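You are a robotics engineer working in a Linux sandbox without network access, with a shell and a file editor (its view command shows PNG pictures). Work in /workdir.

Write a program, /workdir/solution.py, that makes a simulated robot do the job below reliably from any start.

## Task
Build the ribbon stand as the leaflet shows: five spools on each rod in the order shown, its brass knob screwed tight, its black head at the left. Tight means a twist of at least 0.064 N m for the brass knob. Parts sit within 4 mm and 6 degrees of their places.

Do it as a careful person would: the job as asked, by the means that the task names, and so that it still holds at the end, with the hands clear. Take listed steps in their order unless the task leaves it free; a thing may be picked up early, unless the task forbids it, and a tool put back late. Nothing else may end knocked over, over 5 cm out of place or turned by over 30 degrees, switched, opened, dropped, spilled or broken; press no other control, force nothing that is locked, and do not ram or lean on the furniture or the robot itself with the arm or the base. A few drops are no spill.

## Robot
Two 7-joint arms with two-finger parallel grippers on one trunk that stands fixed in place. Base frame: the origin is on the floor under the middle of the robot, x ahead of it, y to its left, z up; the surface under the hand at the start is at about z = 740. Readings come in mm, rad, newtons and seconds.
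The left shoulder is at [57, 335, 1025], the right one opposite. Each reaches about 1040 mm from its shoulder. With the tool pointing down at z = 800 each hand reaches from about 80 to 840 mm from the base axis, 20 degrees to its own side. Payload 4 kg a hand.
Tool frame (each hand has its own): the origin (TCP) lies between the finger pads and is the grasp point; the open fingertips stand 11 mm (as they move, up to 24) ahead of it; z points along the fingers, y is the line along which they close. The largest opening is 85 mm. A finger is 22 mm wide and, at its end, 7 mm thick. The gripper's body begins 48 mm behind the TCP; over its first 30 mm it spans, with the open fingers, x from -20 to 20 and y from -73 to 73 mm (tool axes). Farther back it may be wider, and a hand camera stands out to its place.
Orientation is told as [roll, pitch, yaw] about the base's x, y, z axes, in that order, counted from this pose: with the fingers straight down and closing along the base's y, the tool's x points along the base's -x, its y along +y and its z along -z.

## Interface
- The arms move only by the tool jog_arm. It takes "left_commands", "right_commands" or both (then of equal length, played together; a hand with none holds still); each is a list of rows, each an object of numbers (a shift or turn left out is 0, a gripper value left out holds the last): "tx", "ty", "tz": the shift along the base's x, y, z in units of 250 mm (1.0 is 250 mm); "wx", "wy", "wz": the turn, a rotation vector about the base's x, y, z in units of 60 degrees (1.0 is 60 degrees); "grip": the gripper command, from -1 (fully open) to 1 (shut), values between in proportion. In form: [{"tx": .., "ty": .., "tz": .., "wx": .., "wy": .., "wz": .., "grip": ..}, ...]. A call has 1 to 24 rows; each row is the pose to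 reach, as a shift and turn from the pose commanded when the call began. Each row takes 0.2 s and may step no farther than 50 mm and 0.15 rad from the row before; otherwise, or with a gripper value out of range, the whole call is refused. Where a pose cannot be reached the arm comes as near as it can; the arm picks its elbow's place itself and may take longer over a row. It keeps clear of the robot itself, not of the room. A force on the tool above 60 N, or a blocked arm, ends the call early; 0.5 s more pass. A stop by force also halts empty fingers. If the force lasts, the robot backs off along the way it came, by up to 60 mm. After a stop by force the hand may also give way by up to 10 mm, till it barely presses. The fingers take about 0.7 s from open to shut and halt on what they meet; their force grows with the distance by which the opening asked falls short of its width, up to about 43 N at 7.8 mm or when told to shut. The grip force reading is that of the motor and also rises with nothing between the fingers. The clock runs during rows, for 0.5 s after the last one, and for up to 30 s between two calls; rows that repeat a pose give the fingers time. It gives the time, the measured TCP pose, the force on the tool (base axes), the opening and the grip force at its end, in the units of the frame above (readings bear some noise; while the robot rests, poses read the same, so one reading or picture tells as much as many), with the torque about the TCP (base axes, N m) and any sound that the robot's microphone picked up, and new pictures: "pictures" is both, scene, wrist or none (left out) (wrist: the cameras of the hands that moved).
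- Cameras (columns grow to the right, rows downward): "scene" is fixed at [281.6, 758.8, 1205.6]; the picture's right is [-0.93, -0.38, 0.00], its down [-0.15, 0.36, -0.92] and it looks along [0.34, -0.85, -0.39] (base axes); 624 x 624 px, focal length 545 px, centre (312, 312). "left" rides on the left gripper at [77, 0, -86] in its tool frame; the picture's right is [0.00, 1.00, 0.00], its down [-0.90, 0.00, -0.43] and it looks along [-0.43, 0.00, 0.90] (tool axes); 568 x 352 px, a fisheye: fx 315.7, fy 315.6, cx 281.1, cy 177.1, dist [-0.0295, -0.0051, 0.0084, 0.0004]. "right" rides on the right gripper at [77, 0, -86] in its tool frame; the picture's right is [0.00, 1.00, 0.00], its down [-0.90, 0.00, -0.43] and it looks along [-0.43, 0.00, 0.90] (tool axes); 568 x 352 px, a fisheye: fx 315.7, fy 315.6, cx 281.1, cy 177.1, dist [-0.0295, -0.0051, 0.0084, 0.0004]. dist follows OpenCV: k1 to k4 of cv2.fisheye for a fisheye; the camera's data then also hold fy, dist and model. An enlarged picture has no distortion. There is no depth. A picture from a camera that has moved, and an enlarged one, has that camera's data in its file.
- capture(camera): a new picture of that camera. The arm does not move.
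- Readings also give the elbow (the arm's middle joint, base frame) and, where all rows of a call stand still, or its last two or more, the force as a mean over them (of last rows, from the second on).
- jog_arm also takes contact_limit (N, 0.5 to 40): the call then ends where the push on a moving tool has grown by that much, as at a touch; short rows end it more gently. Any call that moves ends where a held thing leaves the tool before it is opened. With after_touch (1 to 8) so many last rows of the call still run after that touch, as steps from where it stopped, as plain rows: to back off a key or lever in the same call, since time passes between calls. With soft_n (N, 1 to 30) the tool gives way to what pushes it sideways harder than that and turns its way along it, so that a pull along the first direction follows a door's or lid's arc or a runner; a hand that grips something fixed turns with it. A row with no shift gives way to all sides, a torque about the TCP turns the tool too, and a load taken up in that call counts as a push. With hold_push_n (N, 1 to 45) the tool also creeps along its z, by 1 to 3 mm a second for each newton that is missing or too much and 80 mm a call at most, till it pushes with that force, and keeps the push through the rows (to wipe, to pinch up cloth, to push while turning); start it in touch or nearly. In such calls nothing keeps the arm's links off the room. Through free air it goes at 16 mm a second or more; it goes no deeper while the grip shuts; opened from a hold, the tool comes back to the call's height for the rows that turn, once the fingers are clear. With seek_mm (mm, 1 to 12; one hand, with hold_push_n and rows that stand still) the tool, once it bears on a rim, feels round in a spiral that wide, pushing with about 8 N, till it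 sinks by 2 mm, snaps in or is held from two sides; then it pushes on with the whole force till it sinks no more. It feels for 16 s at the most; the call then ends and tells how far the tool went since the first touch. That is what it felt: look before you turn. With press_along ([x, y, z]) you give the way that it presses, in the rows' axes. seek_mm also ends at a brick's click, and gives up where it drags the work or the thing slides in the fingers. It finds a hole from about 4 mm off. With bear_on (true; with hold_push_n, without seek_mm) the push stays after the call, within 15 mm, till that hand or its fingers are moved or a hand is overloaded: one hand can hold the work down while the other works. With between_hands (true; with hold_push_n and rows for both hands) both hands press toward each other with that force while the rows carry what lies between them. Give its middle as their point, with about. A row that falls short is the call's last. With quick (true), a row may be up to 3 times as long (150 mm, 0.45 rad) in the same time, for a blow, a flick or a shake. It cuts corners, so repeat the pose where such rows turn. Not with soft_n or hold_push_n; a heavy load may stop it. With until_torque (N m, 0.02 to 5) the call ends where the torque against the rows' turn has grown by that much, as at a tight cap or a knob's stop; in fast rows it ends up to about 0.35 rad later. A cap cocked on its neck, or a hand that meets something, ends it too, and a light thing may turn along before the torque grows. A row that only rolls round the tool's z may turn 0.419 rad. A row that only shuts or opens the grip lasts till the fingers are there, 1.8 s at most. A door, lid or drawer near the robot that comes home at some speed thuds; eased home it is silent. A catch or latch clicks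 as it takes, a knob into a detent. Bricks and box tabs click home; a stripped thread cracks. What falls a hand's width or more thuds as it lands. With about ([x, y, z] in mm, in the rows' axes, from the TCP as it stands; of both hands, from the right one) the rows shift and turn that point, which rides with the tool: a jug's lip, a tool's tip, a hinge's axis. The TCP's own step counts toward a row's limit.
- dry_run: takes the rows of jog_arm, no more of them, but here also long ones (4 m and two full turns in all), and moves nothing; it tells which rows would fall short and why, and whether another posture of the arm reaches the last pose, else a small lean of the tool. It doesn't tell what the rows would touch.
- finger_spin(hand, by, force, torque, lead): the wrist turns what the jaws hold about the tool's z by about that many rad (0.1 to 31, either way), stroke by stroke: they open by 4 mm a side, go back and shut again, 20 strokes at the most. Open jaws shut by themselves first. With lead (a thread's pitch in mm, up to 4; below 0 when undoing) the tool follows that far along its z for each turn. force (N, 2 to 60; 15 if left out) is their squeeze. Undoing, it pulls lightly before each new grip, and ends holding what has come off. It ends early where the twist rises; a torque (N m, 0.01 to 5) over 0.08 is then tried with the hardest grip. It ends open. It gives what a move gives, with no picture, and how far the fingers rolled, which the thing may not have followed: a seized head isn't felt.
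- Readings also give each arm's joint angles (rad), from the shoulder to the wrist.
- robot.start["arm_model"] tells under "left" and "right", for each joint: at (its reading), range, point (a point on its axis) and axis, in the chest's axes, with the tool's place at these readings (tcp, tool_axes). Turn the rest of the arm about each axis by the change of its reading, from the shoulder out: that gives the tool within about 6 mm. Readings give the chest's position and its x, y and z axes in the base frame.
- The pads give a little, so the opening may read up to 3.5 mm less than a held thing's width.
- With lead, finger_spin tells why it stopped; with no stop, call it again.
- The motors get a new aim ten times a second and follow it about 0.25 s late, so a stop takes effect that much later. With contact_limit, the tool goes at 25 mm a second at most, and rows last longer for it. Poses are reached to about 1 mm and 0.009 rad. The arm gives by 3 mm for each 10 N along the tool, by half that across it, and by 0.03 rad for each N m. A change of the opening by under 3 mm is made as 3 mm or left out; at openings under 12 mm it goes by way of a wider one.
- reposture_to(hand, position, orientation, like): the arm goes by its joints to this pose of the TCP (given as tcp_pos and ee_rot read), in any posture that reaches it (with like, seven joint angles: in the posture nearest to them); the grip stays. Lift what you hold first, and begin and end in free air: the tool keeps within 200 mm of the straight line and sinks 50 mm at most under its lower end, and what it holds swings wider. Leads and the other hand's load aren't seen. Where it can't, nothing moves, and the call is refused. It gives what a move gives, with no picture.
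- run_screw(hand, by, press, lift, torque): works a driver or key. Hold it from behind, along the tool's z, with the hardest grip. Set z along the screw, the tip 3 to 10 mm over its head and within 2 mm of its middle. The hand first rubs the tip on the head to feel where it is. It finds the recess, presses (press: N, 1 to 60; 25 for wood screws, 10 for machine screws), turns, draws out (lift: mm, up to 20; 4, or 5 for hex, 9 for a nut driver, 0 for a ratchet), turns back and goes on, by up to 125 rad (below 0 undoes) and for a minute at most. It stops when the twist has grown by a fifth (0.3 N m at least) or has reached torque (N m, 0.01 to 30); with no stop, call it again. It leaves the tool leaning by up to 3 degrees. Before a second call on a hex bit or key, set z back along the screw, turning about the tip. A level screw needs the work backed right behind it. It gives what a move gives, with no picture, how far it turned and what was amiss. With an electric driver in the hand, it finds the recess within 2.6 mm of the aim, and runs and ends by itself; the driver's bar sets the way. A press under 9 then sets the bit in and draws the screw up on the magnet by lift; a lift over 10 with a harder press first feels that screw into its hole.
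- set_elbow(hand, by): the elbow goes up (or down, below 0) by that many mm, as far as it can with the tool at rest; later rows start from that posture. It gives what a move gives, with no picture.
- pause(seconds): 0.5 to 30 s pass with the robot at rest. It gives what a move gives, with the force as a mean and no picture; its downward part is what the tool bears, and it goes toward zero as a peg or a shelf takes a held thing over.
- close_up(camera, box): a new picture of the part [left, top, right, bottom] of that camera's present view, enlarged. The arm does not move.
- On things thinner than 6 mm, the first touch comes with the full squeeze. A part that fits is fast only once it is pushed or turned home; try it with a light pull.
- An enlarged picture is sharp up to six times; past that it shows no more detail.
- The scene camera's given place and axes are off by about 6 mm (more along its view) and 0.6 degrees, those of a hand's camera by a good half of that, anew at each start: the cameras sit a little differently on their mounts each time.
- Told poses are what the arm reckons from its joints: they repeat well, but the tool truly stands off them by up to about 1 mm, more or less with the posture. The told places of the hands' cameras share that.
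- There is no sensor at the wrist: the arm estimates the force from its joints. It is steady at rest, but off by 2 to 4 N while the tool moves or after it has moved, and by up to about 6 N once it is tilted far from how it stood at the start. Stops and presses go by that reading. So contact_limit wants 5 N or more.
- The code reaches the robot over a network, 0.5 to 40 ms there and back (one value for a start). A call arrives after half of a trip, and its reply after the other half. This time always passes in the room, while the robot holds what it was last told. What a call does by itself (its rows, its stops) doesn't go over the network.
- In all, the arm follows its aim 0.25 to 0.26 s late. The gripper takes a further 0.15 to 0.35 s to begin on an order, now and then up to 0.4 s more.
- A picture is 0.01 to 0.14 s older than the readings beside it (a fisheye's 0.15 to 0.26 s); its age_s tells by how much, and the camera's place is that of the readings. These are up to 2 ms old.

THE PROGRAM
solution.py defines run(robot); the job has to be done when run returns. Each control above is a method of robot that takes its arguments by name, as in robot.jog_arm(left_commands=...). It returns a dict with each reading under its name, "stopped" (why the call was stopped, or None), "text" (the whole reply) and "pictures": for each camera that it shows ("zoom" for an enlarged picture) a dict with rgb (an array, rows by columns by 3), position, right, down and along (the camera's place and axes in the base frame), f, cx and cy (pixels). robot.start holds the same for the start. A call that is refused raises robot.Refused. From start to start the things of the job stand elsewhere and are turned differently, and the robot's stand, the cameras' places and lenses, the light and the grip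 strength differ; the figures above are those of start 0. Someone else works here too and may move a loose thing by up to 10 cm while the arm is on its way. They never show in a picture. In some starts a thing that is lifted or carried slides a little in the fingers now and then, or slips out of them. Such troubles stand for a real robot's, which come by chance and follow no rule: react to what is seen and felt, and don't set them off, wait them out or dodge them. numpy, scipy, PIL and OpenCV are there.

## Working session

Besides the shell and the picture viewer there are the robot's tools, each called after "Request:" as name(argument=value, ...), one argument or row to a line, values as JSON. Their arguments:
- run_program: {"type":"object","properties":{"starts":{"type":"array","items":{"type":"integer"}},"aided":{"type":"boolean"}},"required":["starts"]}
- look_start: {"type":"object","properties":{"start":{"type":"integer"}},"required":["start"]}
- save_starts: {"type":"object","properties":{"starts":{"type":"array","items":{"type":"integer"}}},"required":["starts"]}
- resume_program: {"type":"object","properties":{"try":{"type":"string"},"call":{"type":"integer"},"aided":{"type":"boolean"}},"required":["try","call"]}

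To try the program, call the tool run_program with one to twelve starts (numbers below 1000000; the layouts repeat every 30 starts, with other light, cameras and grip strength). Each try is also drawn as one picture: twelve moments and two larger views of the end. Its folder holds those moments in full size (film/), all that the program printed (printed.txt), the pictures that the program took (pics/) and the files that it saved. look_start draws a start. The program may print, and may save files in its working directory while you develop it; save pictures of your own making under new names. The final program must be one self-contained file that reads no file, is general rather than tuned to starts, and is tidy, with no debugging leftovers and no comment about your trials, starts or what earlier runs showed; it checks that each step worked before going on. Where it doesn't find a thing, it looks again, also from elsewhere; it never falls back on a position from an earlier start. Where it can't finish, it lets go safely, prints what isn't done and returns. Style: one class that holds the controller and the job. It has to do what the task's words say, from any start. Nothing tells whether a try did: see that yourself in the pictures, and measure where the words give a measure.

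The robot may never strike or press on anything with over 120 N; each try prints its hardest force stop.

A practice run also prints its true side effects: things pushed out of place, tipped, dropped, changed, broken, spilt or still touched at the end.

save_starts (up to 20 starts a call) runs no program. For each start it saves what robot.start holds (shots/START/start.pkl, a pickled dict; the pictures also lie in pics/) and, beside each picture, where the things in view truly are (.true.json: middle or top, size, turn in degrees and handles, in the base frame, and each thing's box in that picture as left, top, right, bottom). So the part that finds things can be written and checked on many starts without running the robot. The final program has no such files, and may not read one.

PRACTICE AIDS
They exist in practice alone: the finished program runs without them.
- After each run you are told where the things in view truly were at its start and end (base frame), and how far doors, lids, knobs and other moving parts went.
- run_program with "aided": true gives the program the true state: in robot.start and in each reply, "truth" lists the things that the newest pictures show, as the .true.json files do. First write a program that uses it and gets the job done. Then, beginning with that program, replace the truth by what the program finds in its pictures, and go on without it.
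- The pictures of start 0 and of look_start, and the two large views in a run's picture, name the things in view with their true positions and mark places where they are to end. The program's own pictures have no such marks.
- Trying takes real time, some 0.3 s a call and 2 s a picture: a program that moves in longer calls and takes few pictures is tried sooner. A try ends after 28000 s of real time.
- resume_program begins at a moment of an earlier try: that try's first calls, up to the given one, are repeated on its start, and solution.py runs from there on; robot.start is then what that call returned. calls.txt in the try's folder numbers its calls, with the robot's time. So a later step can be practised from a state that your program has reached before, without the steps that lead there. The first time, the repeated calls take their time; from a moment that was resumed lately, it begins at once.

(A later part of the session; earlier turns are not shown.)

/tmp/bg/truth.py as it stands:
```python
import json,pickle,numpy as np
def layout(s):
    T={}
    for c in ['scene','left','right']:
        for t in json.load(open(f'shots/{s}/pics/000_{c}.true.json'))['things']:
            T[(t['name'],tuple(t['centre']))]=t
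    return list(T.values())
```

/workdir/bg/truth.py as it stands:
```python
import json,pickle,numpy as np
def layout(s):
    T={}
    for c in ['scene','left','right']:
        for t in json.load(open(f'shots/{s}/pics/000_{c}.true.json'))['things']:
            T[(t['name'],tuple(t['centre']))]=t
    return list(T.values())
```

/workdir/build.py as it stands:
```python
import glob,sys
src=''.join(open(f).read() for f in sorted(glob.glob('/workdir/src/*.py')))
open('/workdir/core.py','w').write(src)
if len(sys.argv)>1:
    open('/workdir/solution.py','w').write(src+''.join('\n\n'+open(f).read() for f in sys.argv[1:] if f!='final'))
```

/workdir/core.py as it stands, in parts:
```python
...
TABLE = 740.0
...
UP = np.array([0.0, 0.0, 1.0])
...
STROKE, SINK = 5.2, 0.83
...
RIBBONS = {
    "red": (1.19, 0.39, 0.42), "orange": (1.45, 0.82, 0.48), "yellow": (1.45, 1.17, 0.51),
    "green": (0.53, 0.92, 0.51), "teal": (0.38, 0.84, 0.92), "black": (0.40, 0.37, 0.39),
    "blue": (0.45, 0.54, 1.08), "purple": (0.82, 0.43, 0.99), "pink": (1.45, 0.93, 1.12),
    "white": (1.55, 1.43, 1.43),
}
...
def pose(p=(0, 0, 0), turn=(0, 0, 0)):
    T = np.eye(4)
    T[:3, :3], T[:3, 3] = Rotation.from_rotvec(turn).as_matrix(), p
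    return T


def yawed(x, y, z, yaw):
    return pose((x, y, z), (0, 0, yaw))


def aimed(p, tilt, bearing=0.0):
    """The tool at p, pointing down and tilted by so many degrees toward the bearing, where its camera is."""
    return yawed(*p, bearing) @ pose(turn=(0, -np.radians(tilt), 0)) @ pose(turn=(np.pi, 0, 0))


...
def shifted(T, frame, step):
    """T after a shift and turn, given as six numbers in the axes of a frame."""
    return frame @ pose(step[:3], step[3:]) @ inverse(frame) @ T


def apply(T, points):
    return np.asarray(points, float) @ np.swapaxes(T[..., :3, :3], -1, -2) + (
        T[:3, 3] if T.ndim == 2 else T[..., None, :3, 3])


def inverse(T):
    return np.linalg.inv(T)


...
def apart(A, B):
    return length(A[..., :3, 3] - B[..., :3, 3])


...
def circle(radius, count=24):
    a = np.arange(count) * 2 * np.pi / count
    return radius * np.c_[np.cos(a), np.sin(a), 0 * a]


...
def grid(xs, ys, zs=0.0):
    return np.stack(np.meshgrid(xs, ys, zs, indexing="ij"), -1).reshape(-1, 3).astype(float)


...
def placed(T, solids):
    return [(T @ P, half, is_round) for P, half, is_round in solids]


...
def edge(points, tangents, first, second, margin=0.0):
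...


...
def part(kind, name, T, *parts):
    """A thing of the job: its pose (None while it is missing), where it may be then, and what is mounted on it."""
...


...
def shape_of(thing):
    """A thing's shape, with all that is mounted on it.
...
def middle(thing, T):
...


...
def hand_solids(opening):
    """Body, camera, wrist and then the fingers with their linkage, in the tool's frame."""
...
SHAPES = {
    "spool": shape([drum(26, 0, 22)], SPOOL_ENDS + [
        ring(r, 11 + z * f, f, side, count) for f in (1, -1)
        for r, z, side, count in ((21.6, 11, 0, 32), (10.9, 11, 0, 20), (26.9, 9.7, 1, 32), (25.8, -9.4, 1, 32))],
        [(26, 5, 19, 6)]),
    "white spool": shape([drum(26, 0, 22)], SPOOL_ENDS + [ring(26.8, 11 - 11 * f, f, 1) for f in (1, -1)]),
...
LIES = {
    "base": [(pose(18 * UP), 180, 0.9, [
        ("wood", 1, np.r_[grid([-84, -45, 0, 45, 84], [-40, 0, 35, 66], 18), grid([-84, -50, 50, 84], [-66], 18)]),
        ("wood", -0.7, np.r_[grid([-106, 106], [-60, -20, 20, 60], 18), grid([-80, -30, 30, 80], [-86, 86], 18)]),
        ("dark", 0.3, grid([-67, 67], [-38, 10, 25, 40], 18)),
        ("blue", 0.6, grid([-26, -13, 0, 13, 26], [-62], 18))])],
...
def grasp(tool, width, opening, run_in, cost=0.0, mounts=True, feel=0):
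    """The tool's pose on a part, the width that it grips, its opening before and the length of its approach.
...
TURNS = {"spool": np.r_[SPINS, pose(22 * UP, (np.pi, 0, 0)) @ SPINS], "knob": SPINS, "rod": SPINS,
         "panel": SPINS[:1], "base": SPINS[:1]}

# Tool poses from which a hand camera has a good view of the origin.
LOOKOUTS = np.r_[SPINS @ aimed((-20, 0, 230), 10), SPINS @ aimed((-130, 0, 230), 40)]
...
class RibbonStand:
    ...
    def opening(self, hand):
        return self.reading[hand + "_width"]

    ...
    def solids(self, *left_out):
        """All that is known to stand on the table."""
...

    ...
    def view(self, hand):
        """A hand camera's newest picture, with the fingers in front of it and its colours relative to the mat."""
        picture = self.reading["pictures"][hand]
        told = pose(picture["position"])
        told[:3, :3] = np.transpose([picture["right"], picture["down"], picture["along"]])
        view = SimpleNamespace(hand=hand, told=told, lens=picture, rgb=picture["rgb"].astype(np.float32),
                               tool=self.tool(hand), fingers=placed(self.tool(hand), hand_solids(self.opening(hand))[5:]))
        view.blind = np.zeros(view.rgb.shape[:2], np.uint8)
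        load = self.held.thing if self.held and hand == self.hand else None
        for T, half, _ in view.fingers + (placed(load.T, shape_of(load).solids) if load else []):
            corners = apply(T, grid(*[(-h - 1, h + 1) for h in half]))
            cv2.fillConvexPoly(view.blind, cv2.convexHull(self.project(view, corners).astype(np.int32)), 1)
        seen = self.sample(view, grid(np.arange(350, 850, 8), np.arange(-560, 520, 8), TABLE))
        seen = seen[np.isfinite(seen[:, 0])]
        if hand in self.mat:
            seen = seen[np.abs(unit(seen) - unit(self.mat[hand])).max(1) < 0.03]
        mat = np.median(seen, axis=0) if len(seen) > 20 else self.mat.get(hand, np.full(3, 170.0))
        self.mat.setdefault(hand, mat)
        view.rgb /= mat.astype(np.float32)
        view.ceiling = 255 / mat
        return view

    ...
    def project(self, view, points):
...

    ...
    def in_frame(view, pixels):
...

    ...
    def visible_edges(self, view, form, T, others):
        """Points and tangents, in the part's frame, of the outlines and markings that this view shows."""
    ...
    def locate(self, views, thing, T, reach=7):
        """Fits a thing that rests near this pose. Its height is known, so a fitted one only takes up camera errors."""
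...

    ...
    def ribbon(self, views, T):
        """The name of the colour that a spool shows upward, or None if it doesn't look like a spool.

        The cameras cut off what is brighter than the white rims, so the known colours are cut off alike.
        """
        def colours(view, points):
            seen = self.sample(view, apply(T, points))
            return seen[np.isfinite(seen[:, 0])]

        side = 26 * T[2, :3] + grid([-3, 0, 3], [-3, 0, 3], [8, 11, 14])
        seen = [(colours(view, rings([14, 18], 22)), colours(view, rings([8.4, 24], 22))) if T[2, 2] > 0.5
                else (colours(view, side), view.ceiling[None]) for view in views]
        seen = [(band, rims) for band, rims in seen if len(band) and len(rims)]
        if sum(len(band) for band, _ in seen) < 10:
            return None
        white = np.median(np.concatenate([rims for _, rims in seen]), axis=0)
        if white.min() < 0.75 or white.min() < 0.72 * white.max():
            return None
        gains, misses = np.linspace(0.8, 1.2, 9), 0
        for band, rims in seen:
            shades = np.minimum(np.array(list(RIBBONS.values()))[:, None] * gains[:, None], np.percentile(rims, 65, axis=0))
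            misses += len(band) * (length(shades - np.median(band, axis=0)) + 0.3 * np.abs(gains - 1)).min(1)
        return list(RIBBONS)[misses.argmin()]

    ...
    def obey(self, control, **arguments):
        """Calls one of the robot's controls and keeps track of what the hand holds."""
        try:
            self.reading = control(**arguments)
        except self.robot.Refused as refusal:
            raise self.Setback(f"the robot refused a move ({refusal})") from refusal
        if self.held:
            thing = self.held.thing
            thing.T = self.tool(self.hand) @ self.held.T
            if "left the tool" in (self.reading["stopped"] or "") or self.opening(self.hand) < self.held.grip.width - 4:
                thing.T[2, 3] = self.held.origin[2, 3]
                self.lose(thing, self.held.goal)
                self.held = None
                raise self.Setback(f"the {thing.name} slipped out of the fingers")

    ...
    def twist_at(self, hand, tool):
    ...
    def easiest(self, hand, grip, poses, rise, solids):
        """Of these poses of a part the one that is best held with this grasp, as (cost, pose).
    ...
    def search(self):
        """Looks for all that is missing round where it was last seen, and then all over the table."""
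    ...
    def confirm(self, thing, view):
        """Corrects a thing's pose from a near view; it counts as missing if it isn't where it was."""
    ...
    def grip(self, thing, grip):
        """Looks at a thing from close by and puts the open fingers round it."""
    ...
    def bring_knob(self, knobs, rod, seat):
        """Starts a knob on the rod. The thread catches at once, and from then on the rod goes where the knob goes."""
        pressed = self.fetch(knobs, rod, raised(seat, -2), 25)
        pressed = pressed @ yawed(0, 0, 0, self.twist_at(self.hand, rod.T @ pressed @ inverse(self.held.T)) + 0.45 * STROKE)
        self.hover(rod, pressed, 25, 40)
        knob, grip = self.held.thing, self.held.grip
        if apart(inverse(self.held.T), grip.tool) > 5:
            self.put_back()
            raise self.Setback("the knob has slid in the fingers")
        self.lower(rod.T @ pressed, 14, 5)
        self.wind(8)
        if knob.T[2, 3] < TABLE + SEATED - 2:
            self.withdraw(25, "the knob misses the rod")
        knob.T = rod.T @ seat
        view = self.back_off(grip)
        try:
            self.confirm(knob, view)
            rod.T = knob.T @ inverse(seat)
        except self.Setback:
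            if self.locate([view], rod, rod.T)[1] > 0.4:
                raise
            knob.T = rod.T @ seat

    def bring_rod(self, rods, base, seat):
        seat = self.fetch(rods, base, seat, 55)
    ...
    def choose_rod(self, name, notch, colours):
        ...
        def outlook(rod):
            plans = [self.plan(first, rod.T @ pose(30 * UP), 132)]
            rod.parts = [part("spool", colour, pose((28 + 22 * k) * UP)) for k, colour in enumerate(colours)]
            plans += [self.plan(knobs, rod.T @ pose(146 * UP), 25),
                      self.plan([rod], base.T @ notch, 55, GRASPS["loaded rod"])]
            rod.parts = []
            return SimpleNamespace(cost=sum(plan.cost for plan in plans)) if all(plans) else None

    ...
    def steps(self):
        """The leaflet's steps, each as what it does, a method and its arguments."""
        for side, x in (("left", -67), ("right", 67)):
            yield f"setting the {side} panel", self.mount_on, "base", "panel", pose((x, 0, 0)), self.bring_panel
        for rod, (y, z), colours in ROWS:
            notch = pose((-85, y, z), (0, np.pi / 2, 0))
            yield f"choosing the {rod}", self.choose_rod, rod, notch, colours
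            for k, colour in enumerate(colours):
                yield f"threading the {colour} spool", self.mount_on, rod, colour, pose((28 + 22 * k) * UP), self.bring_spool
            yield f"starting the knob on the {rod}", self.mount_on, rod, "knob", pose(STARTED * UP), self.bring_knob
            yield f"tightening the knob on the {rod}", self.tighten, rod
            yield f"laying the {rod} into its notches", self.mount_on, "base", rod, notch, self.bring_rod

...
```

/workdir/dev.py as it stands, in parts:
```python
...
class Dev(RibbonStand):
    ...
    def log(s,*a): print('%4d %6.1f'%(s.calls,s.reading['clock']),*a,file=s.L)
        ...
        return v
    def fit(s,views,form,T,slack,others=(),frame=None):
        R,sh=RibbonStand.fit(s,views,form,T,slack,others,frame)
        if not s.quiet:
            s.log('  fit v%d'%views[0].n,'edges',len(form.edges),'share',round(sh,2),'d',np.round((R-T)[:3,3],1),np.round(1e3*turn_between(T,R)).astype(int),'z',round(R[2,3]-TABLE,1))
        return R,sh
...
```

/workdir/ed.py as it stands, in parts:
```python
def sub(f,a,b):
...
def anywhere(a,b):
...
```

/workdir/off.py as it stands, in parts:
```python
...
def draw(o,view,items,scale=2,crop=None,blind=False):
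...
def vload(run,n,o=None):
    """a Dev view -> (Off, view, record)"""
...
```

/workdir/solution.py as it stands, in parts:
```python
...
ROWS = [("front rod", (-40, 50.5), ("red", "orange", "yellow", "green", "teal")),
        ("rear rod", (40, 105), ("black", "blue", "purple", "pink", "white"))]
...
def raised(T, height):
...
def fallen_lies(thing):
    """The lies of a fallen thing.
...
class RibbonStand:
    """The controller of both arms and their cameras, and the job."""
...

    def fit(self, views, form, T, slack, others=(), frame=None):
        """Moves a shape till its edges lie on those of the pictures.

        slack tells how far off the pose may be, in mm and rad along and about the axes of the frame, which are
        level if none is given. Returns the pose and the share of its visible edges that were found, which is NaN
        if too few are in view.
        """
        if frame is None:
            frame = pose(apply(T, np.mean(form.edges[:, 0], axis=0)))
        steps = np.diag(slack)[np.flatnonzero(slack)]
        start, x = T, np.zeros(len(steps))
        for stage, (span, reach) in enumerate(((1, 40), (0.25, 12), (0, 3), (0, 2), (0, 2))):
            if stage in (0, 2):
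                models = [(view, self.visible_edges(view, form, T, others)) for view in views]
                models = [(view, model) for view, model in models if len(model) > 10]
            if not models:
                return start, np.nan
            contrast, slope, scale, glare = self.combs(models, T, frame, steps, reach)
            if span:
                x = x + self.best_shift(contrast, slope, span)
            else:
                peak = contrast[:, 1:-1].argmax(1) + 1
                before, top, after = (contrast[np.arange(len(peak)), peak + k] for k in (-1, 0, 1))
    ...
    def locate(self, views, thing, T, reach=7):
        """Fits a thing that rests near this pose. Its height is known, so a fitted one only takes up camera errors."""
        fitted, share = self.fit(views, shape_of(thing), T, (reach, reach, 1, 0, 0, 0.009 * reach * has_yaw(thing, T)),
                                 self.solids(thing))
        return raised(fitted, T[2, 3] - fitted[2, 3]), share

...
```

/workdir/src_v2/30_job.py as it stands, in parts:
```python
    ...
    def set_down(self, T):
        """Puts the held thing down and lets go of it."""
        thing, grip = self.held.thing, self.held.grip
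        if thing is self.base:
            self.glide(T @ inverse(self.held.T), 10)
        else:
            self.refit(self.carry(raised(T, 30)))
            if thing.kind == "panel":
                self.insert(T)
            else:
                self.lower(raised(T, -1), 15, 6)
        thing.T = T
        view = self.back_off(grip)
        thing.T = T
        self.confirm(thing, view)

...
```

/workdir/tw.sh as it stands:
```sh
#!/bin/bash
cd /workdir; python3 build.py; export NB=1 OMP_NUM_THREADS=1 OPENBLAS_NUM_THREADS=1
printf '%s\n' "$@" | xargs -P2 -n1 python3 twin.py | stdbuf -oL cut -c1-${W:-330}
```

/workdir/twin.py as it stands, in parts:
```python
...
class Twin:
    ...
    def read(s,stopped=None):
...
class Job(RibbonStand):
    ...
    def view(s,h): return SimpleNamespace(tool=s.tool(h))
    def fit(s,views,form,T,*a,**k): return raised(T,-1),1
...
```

```bash
cd /workdir && python3 sl.py 053_start198 0 72 | cut -c1-170
```

```text
1 refit v0 knob 10.6 0.89 [0.2 0.5 10.6] [0 -3 0] TRUTH [-48.9 249.7 107.1] tilt 0.1 90
2 refit v1 knob 0.5 0.90 [0.1 0.2 -0.4] [0 -1 0] TRUTH [-49.3 249.2 117.2] tilt 0.3 90
2 confirm v1 rear rod +5 0.57 [0.5 0.1 0. ] TRUTH [2. -0.2 0. ] tilt 0.0 0
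5 l p [540 160 929] stopped in row 3 (left hand): the force on the tool changed by as much
5 < lower 6.1
5 > wind 8
7 < wind 6.8
11 l p [540 251 959] heard: thud
11 confirm v2 knob +0 0.11
11 > tighten rear rod
14 confirm v3 rear rod +6 0.30
14 SETBACK the rear rod isn't where it was
24 detect [('rear rod', [544, 197, 766], 0.0)]
24 > tighten rear rod
24 > make_way rear rod .
24 > take rear rod left cost 0.43 tilt 70
26 confirm v7 rear rod +6 0.78 [1.8 0.5 0. ] TRUTH [1.6 0.8 0.9] tilt 89.7 90
32 refit v8 rear rod 10.5 0.83 [-10.4 -0. 1.2] [0 -21 -21] TRUTH [0.1 2.8 0.9] tilt 1.9 1
34 refit v9 rear rod 0.4 0.82 [-0.4 0. -0.1] [0 0 -2] TRUTH [-0.1 2.5 0.2] tilt 0.3 1
37 < lower 1.0
39 confirm v10 rear rod +6 0.72 [1.1 -2.9 0. ] TRUTH [1.1 1.1 0. ] tilt 0.0 0
41 confirm v11 rear rod +6 0.68 [0.2 -0.3 0. ] TRUTH [1.4 0.8 0. ] tilt 0.0 0
43 confirm v12 rear rod +6 0.65 [0.4 -1. 0. ] TRUTH [1.8 -0.2 0. ] tilt 0.0 0
45 > wind 15
47 < wind 15.2
49 confirm v13 rear rod +6 0.68 [1.3 0.6 0. ] TRUTH [1.1 -0.7 0. ] tilt 0.0 0
51 > wind 15
53 < wind 14.5
55 confirm v14 rear rod +6 0.63 [1.2 0.3 0. ] TRUTH [1.3 -0.4 0. ] tilt 0.0 0
57 > wind 15
59 < wind 14.6
61 confirm v15 rear rod +6 0.69 [1.8 0.2 0. ] TRUTH [1.2 -0.2 0. ] tilt 0.0 0
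63 > wind 15
65 < wind 13.5
67 confirm v16 rear rod +6 0.73 [1.1 0.2 0. ] TRUTH [1.3 0. 0. ] tilt 0.0 0
69 > wind 15
71 < wind 14.7
```

```bash
cd /workdir && cat > /tmp/a.py <<'EOF'
from off import *
o,v,D=vload('052_start198',2)
knob=[t for t in o.things if t.kind=='knob' and t.T is not None and t.T[2,3]>800][0]
T0=knob.T; ims=[draw(o,v,[('knob',T0,o.solids(knob))],1.5)]
for T,r in [(T0,7),(T0,1)]+[(pose(p)@T0,7) for p in circle(12,8)]:
    F,s=o.locate([v],knob,T,r); print(np.round((F-T0)[:3,3],1),round(s,2),len(o.visible_edges(v,SHAPES['knob'],F,o.solids(knob))))
o.confirm(knob,v); ims.append(draw(o,v,[('knob',knob.T,o.solids(knob))],1.5))
cv2.imwrite('v/a.png',np.hstack(ims))
EOF
PYTHONPATH=. python3 /tmp/a.py
```

```text
Traceback (most recent call last):
  File "/tmp/a.py", line 1, in <module>
    from off import *
  File "/workdir/off.py", line 1, in <module>
    import pickle, numpy as np, cv2, subprocess, time
ModuleNotFoundError: No module named 'cv2'
```

View /workdir/v/a.png

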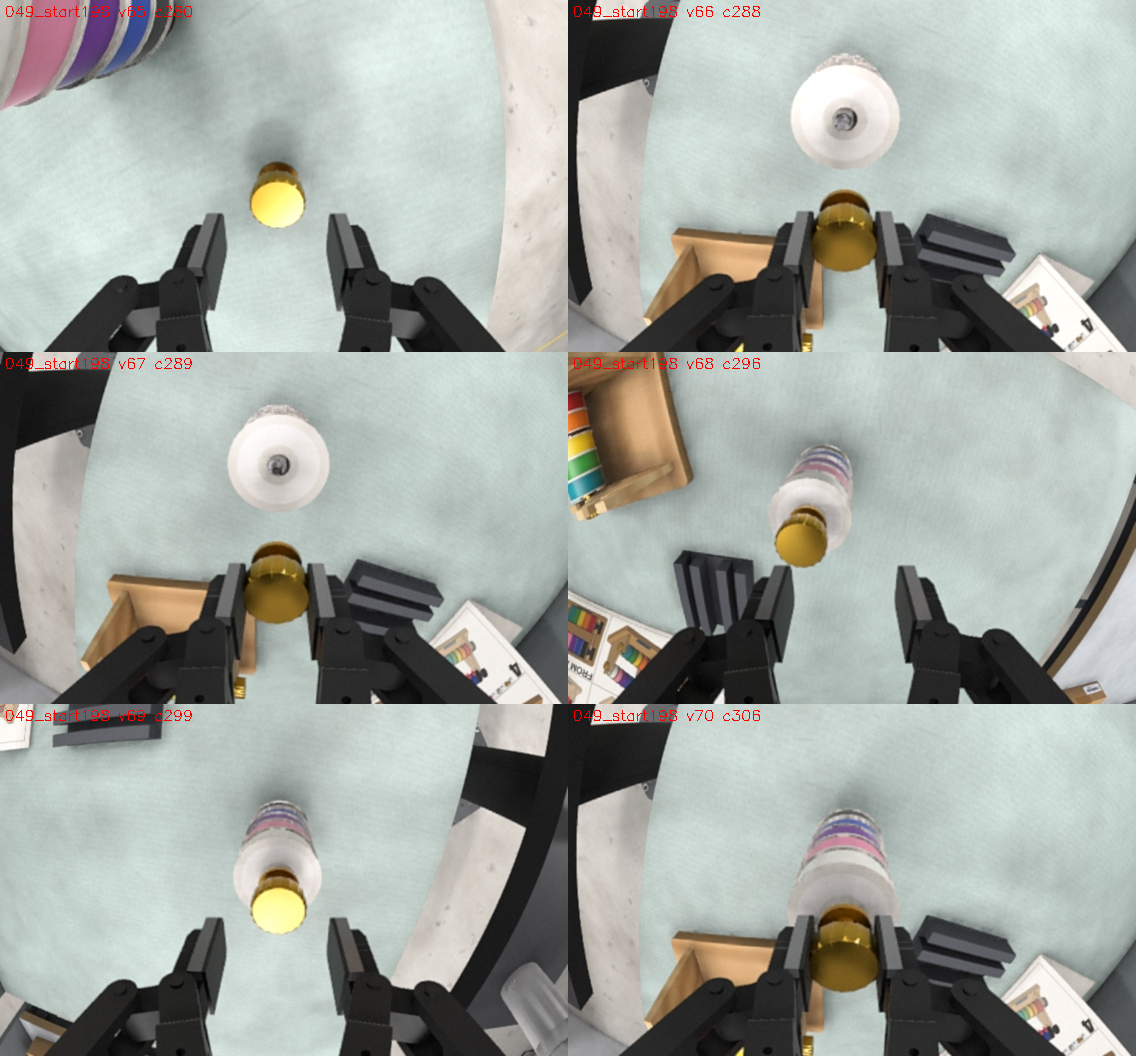

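```bash
cd /workdir && cp /tmp/a.py t47.py && python3 t47.py
```

```text
[-0.8  2.3  0. ] 0.53 14
[0. 0. 0.] nan 18
[12.  0.  0.] nan 1
[7.8 3.  0. ] 0.82 8
[ 0. 12.  0.] nan 28
[-1.4  3.2  0. ] 0.64 18
[-1.5  3.2  0. ] 0.56 18
[ -3.9 -13.9   0. ] 0.11 37
[  0.2 -13.9   0. ] 0.14 35
[ 8.5 -8.5  0. ] nan 23
```

View /workdir/v/a.png

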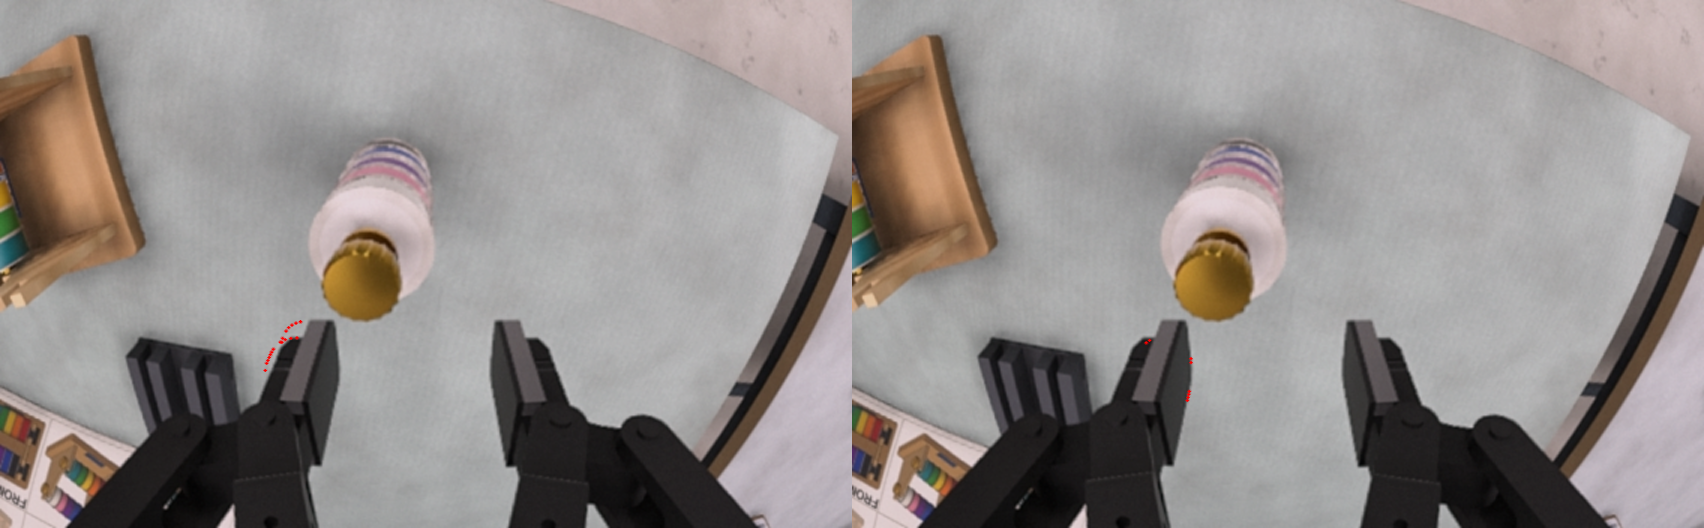

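```bash
cd /workdir && cat > t48.py <<'EOF'
from off import *
import glob,re,sys,collections
C=collections.defaultdict(list)
for d in sorted(glob.glob('runs/049_*'))[:8]+sorted(glob.glob('runs/043_start79'))+glob.glob('runs/053*'):
    for l in open(d+'/log.txt'):
        m=re.search(r'(confirm|refit) v(\d+) (.*?) (\+\d|\S+ share0)',l)
        if not m: continue
        o,v,D=vload(d[5:],int(m.group(2)))
        ts=[t for t in o.things if t.name==m.group(3) and t.T is not None]
        if not ts: continue
        t=min(ts,key=lambda t:apart(t.T,v.tool))
        C[m.group(1),'white' if t.name=='white' else t.kind].append(len(o.visible_edges(v,shape_of(t),t.T,o.solids(t))))
for k,c in C.items(): print(k,len(c),np.sort(c)[:8])
EOF
time python3 t48.py
```

```text
('confirm', 'panel') 36 [105 105 114 114 124 125 126 127]
('refit', 'panel') 27 [65 66 68 68 72 73 75 76]
('confirm', 'base') 45 [ 96  98 120 124 124 124 127 141]
('confirm', 'spool') 165 [78 88 89 89 89 89 90 90]
('refit', 'spool') 83 [93 93 94 94 94 94 94 94]
('confirm', 'rod') 361 [41 42 49 52 75 77 79 79]
('confirm', 'knob') 41 [56 57 57 57 57 57 57 57]
('refit', 'knob') 25 [45 47 47 48 48 48 48 48]
('refit', 'rod') 43 [15 37 81 81 81 83 83 85]
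('confirm', 'white') 18 [42 42 42 42 42 42 43 43]
('refit', 'white') 9 [41 42 46 46 46 46 46 47]
real	0m12.528s
user	0m12.074s
sys	0m0.269s
```

```bash
cd /workdir && sed -i 's/^        C\[m.group(1)/        if len(o.visible_edges(v,shape_of(t),t.T,o.solids(t)))<45 and t.kind=="rod": print(d,l[:150].rstrip(),len(t.parts),len(o.visible_edges(v,shape_of(t),t.T,o.solids(t))))\n&/' t48.py && python3 t48.py | head -8
```

```text
runs/049_start184  310  741.1   refit v77 rear rod 2.1 share0 0.81 max 1.00 [ 2.  -0.2 -0.8] [  0 -41   0] TRUTH [1.5 3.4 1.7] yaw -99.9 51.0 tilt 2.1 0 5 37
runs/049_start189  195  495.5   confirm v47 rod +0 share0 1.00 max 1.00 [-0.  -0.4  0. ] TRUTH [-0.2 -0.2  0. ] yaw 80.0 -127.0 tilt 0.0 0 0 42
runs/049_start189  201  507.6   refit v48 rod 1.1 share0 1.00 max 1.00 [0.8 0.5 0.4] [0 9 0] TRUTH [-0.6 -0.1 -0.1] yaw -80.1 73.0 tilt 0.7 1 0 15
runs/049_start189  206  513.9   confirm v49 rod +0 share0 1.00 max 1.00 [ 0.2 -0.3  0. ] TRUTH [-0.8 -0.3  0. ] yaw -80.0 74.0 tilt 0.0 0 0 41
('confirm', 'panel') 36 [105 105 114 114 124 125 126 127]
('refit', 'panel') 27 [65 66 68 68 72 73 75 76]
('confirm', 'base') 45 [ 96  98 120 124 124 124 127 141]
('confirm', 'spool') 165 [78 88 89 89 89 89 90 90]
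```

```bash
cd /workdir && cat > e_tmp.py <<'EOF'
from ed import *
anywhere('def fit(self, views, form, T, slack, others=(), frame=None):','def fit(self, views, form, T, slack, others=(), frame=None, fewest=10):')
anywhere('''which is NaN
        if too few are in view.''','''which is NaN
        unless a view shows more than the fewest.''')
anywhere('if len(model) > 10]','if len(model) > fewest]')
anywhere('''                                 self.solids(thing))
        return raised(fitted''','''                                 self.solids(thing), fewest=25)
        return raised(fitted''')
sub('dev.py','''    def fit(s,views,form,T,slack,others=(),frame=None):
        R,sh=RibbonStand.fit(s,views,form,T,slack,others,frame)''','''    def fit(s,views,form,T,slack,*a,**k):
        R,sh=RibbonStand.fit(s,views,form,T,slack,*a,**k)''')
EOF
python3 e_tmp.py && python3 build.py final && awk 'length>120{print FILENAME": "FNR": "length": "$0}' src/*.py; python3 -m pyflakes solution.py 2>&1 | head; grep -n "def fit" twin.py e16.py; grep -nE "open\(|pickle|truth|print\(" solution.py
```

```text
src/00_head.py: 202: 121:     return edge(radius * out + z * UP, np.cross(UP, out), face * UP, side * out if side else face * UP, 0.2 * (not side))
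src/00_head.py: 447: 124:             marks += [(spool.name, 0.4, grid([-5, 0, 5], [-8, 0, 8], z - 2) + (T @ spool.T @ (0, 0, 11, 1))[:3] * (1, 1, 0))
src/00_head.py: 474: 121:     "panel": [grasp(aimed((0, 15, 91), tilt, np.pi / 2), 9, 30, 60, abs(tilt - 10) / 100) for tilt in range(-30, 51, 10)]
src/10_eyes.py: 10: 122:                                tool=self.tool(hand), fingers=placed(self.tool(hand), hand_solids(self.opening(hand))[5:]))
src/10_eyes.py: 69: 126:         keep = (np.abs((edges[:, 1] * sight).sum(1)) < 0.985) & self.in_frame(view, self.project(view, apply(T, edges[:, 0])))
src/10_eyes.py: 80: 122:         That is the contrast along it, how each step moves the edge on it, its pixels per mm, and whether it is all glare.
src/10_eyes.py: 140: 123:                     weight = found * np.minimum(top / 0.2, 1) / (1 + ((miss - slope @ change) / allowed / width) ** 2) ** 2
src/12_find.py: 57: 124:             shades = np.minimum(np.array(list(RIBBONS.values()))[:, None] * gains[:, None], np.percentile(rims, 65, axis=0))
src/12_find.py: 120: 124:         return [(rest, turns, least * (0.5 if thing.parts else 1), marks) for rest, turns, least, marks in LIES[thing.kind]]
src/12_find.py: 135: 123:                 leans = [shifted(T, pose(middle(thing, T)), np.r_[0, 0, 0, turn]) for turn in circle(lean, 6 * (lean > 0))]
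src/20_plan.py: 89: 121:             places = [pose(p) @ T for p in grid(np.arange(420, 741, 40), np.arange(-400, 401, 40), TABLE) for T in rests]
src/30_job.py: 257: 123:             goal = self.easiest(self.hand, self.held.grip, whole.T @ seat @ TURNS[thing.kind], rise, self.solids(thing))[1]
src/30_job.py: 328: 124:         pressed = pressed @ yawed(0, 0, 0, self.twist_at(self.hand, rod.T @ pressed @ inverse(self.held.T)) + 0.45 * STROKE)
src/30_job.py: 436: 125:                 yield f"threading the {colour} spool", self.mount_on, rod, colour, pose((28 + 22 * k) * UP), self.bring_spool
python3.13: No module named pyflakes
twin.py:126:    def fit(s,views,form,T,*a,**k): return raised(T,-1),1
1634:            print(f"Stopped, as {setback}. Not done: {', '.join(step[0] for step in left)}.")
1639:                print(f"While clearing up, {setback}.")
```

```bash
cd /workdir && cat > e_tmp.py <<'EOF'
from ed import *
anywhere('''    return edge(radius * out + z * UP, np.cross(UP, out), face * UP, side * out if side else face * UP, 0.2 * (not side))''',
'''    second, margin = (side * out, 0) if side else (face * UP, 0.2)
    return edge(radius * out + z * UP, np.cross(UP, out), face * UP, second, margin)''')
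anywhere('''            marks += [(spool.name, 0.4, grid([-5, 0, 5], [-8, 0, 8], z - 2) + (T @ spool.T @ (0, 0, 11, 1))[:3] * (1, 1, 0))
''','''            patch = grid([-5, 0, 5], [-8, 0, 8], z - 2)
            marks += [(spool.name, 0.4, patch + apply(T @ spool.T, 11 * UP) * (1, 1, 0))
''')
anywhere('''    "panel": [grasp(aimed((0, 15, 91), tilt, np.pi / 2), 9, 30, 60, abs(tilt - 10) / 100) for tilt in range(-30, 51, 10)]''',
'''    "panel": [grasp(aimed((0, 15, 91), tilt, np.pi / 2), 9, 30, 60, abs(tilt - 10) / 100)
              for tilt in range(-30, 51, 10)]''')
anywhere('''        view = SimpleNamespace(hand=hand, told=told, lens=picture, rgb=picture["rgb"].astype(np.float32),
                               tool=self.tool(hand), fingers=placed(self.tool(hand), hand_solids(self.opening(hand))[5:]))
''','''        view = SimpleNamespace(hand=hand, told=told, lens=picture, rgb=picture["rgb"].astype(np.float32))
        view.tool = self.tool(hand)
        view.fingers = placed(view.tool, hand_solids(self.opening(hand))[5:])
''')
anywhere('''        keep = (np.abs((edges[:, 1] * sight).sum(1)) < 0.985) & self.in_frame(view, self.project(view, apply(T, edges[:, 0])))
''','''        keep = np.abs((edges[:, 1] * sight).sum(1)) < 0.985
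        keep &= self.in_frame(view, self.project(view, apply(T, edges[:, 0])))
''')
anywhere('''        That is the contrast along it, how each step moves the edge on it, its pixels per mm, and whether it is all glare.''',
'''        That is the contrast along it, how each step moves the edge on it, its pixels per mm, and whether it is glare.''')
anywhere('''                    weight = found * np.minimum(top / 0.2, 1) / (1 + ((miss - slope @ change) / allowed / width) ** 2) ** 2
''','''                    rest = (miss - slope @ change) / allowed / width
                    weight = found * np.minimum(top / 0.2, 1) / (1 + rest ** 2) ** 2
''')
anywhere('''        gains, misses = np.linspace(0.8, 1.2, 9), 0
''','''        gains, misses = np.linspace(0.8, 1.2, 9), 0
        known = np.array(list(RIBBONS.values()))[:, None] * gains[:, None]
''')
anywhere('''np.minimum(np.array(list(RIBBONS.values()))[:, None] * gains[:, None], np.percentile''','''np.minimum(known, np.percentile''')
anywhere('''        return [(rest, turns, least * (0.5 if thing.parts else 1), marks) for rest, turns, least, marks in LIES[thing.kind]]''',
'''        return [(rest, turns, least * (0.5 if thing.parts else 1), marks)
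                for rest, turns, least, marks in LIES[thing.kind]]''')
anywhere('''                leans = [shifted(T, pose(middle(thing, T)), np.r_[0, 0, 0, turn]) for turn in circle(lean, 6 * (lean > 0))]''',
'''                leans = [shifted(T, pose(middle(thing, T)), np.r_[0, 0, 0, turn])
                         for turn in circle(lean, 6 * (lean > 0))]''')
anywhere('''            places = [pose(p) @ T for p in grid(np.arange(420, 741, 40), np.arange(-400, 401, 40), TABLE) for T in rests]''',
'''            places = [pose(p) @ T
                      for p in grid(np.arange(420, 741, 40), np.arange(-400, 401, 40), TABLE) for T in rests]''')
anywhere('''            thing = self.held.thing
            goal = self.easiest(self.hand, self.held.grip, whole.T @ seat @ TURNS[thing.kind], rise, self.solids(thing))[1]
            hopeful = self.held.grip.mounts and''','''            thing, grip = self.held.thing, self.held.grip
            goal = self.easiest(self.hand, grip, whole.T @ seat @ TURNS[thing.kind], rise, self.solids(thing))[1]
            hopeful = grip.mounts and''')
anywhere('''        pressed = pressed @ yawed(0, 0, 0, self.twist_at(self.hand, rod.T @ pressed @ inverse(self.held.T)) + 0.45 * STROKE)
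''','''        twist = self.twist_at(self.hand, rod.T @ pressed @ inverse(self.held.T))
        pressed = pressed @ yawed(0, 0, 0, twist + 0.45 * STROKE)
''')
anywhere('''                yield f"threading the {colour} spool", self.mount_on, rod, colour, pose((28 + 22 * k) * UP), self.bring_spool''',
'''                yield f"threading the {colour} spool", self.mount_on, rod, colour, STACK[k], self.bring_spool''')
anywhere('''part("spool", colour, pose((28 + 22 * k) * UP)) for k, colour in enumerate(colours)]''','''part("spool", colour, seat) for colour, seat in zip(colours, STACK)]''')
anywhere('''            for k, colour in enumerate(colours):
                yield f"threading the {colour} spool", self.mount_on, rod, colour, STACK[k], self.bring_spool''',
'''            for colour, seat in zip(colours, STACK):
                yield f"threading the {colour} spool", self.mount_on, rod, colour, seat, self.bring_spool''')
anywhere('''# Tool poses from which a hand camera''','''# The spools' seats on a standing rod.
STACK = [pose((28 + 22 * k) * UP) for k in range(5)]

# Tool poses from which a hand camera''')
anywhere('''        except self.Setback:
            if self.locate([view], rod, rod.T)[1] > 0.4:
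                raise
            knob.T = rod.T @ seat
''','''        except self.Setback:
            left_behind = self.locate([view], rod, rod.T)[1] > 0.4
            if left_behind:
                raise
            knob.T = rod.T @ seat
''')
EOF
python3 e_tmp.py && python3 build.py final && awk 'length>120{print FILENAME": "FNR": "length": "$0}' src/*.py; (time python3 t47.py) 2>&1 | tail -8; ./tw.sh 0 12 | tail -4; sed -n 1,30p t36.py | cut -c1-200
```

```text
[-1.5  3.2  0. ] 0.56 18
[ -3.9 -13.9   0. ] 0.11 37
[  0.2 -13.9   0. ] 0.14 35
[ 8.5 -8.5  0. ] nan 23

real	0m0.744s
user	0m0.857s
sys	0m0.079s
 0/None llrrrrrlrrrlrrlr | short 0 elb 28 rep 0 flips 0 q6 32@16 link 64@378 arms 209@255 body 16@30 easel 100@1 front -42@255 clock 786 t12
12/None llrrrrrlrrrlrrll | short 0 elb 21 rep 0 flips 0 q6 32@274 link 16@197 arms 240@224 body 17@228 easel 100@1 front -2@254 clock 781 t13
"""survey regression over all dev runs: t36.py PART"""
from t35 import *
import glob
runs={}
for d in sorted(glob.glob('runs/0*')):
    if int(d[5:8])>=25 and glob.glob(d+'/v009.pkl') and pickle.load(open(d+'/v000.pkl','rb'))['call']==0: runs[int(d.split('start')[1])]=d[5:]
L=[int(a) for a in sys.argv[2:]] or sorted(runs)
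for n in L[int(sys.argv[1])::2]:
    o,V=survey_of(runs[n]); t0=time.time(); o.calibrate(V); o.detect(V,.7); late=[t.name for t in o.missing()]; o.find_leaflet(V); o.detect(V)
    tru=[(t['name'],)+truthT(t) for t in layout(n%30)]; out=[]; ds=[]
    for t in o.things:
        if t.T is None: out.append('!!'+t.name); continue
        d=min([apart(t.T,U) for nm,kk,U in tru if kk==t.kind and (kk!='spool' or nm.split()[0]==t.name)]+[999]); 
        if d>4 and t.kind!='knob': out.append('%s %.1f'%(t.name,d))
        elif d<4: ds.append(d)
    F=o.fixtures[0][0] if o.fixtures else None
    print(n,'%.0fs'%(time.time()-t0),'n',len(ds),'max %.1f'%max(ds),'late',late,out,'leaflet',None if F is None else (np.int_(F[:2,3]).tolist(),round(np.degrees(heading(F[:3,1]))-90)),flush=True)
```

```bash
cd /workdir && python3 t47.py; grep -n "fewest" core.py; grep -n "def fit" off.py t35.py
```

```text
[0. 0. 0.] nan 18
[0. 0. 0.] nan 18
[12.  0.  0.] nan 1
[8.5 8.5 0. ] nan 23
[ 0. 12.  0.] nan 28
[-8.5  8.5  0. ] nan 35
[-1.5  3.2  0. ] 0.56 18
[ -3.9 -13.9   0. ] 0.11 37
[  0.2 -13.9   0. ] 0.14 35
[ 8.5 -8.5  0. ] nan 23
664:    def fit(self, views, form, T, slack, others=(), frame=None, fewest=10):
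669:        unless a view shows more than the fewest.
678:                models = [(view, model) for view, model in models if len(model) > fewest]
702:                                 self.solids(thing), fewest=25)
```

```bash
cd /workdir && cat > e_tmp.py <<'EOF'
from ed import *
anywhere('frame=None, fewest=10):','frame=None):')
anywhere('''which is NaN
        unless a view shows more than the fewest.''','''which is NaN
        if too few are in view.''')
anywhere('if len(model) > fewest]','if len(model) > 10]')
anywhere('self.solids(thing), fewest=25)','self.solids(thing))')
EOF
python3 e_tmp.py && python3 build.py final && (OMP_NUM_THREADS=1 python3 t36.py 0 198 192 185 180 & OMP_NUM_THREADS=1 python3 t36.py 1 198 192 185 180; wait) && cat > t49.py <<'EOF'
from off import *
import importlib.util,glob
src=''.join(open(f).read() for f in sorted(glob.glob('src_v9/*.py'))); old={}; exec(src,old)
for k in SHAPES: assert np.allclose(SHAPES[k].edges,old['SHAPES'][k].edges),k
rod=part('rod','r',pose(),*[part('spool',c,s) for c,s in zip(ROWS[0][2],STACK)],part('knob','knob',pose(143*UP)))
for a,b in zip(fallen_lies(rod),old['fallen_lies'](rod)):
    for m,n in zip(a[3],b[3]): assert m[:2]==n[:2] and np.allclose(m[2],n[2])
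print('same')
EOF
python3 t49.py; python3 build.py final; rm -rf src_v10; cp -r src src_v10; cp solution.py final_v10.py; wc -l solution.py; tail -4 solution.py
```

```text
198 17s n 16 max 1.8 late [] [] leaflet ([962, -140], -3)
192 17s n 16 max 3.0 late [] [] leaflet ([920, -52], 0)
185 17s n 16 max 1.9 late [] [] leaflet ([1014, -39], -3)
180 17s n 16 max 1.4 late ['white'] [] leaflet ([1020, -119], 4)
same
1665 solution.py


def run(robot):
    RibbonStand(robot).build()
```

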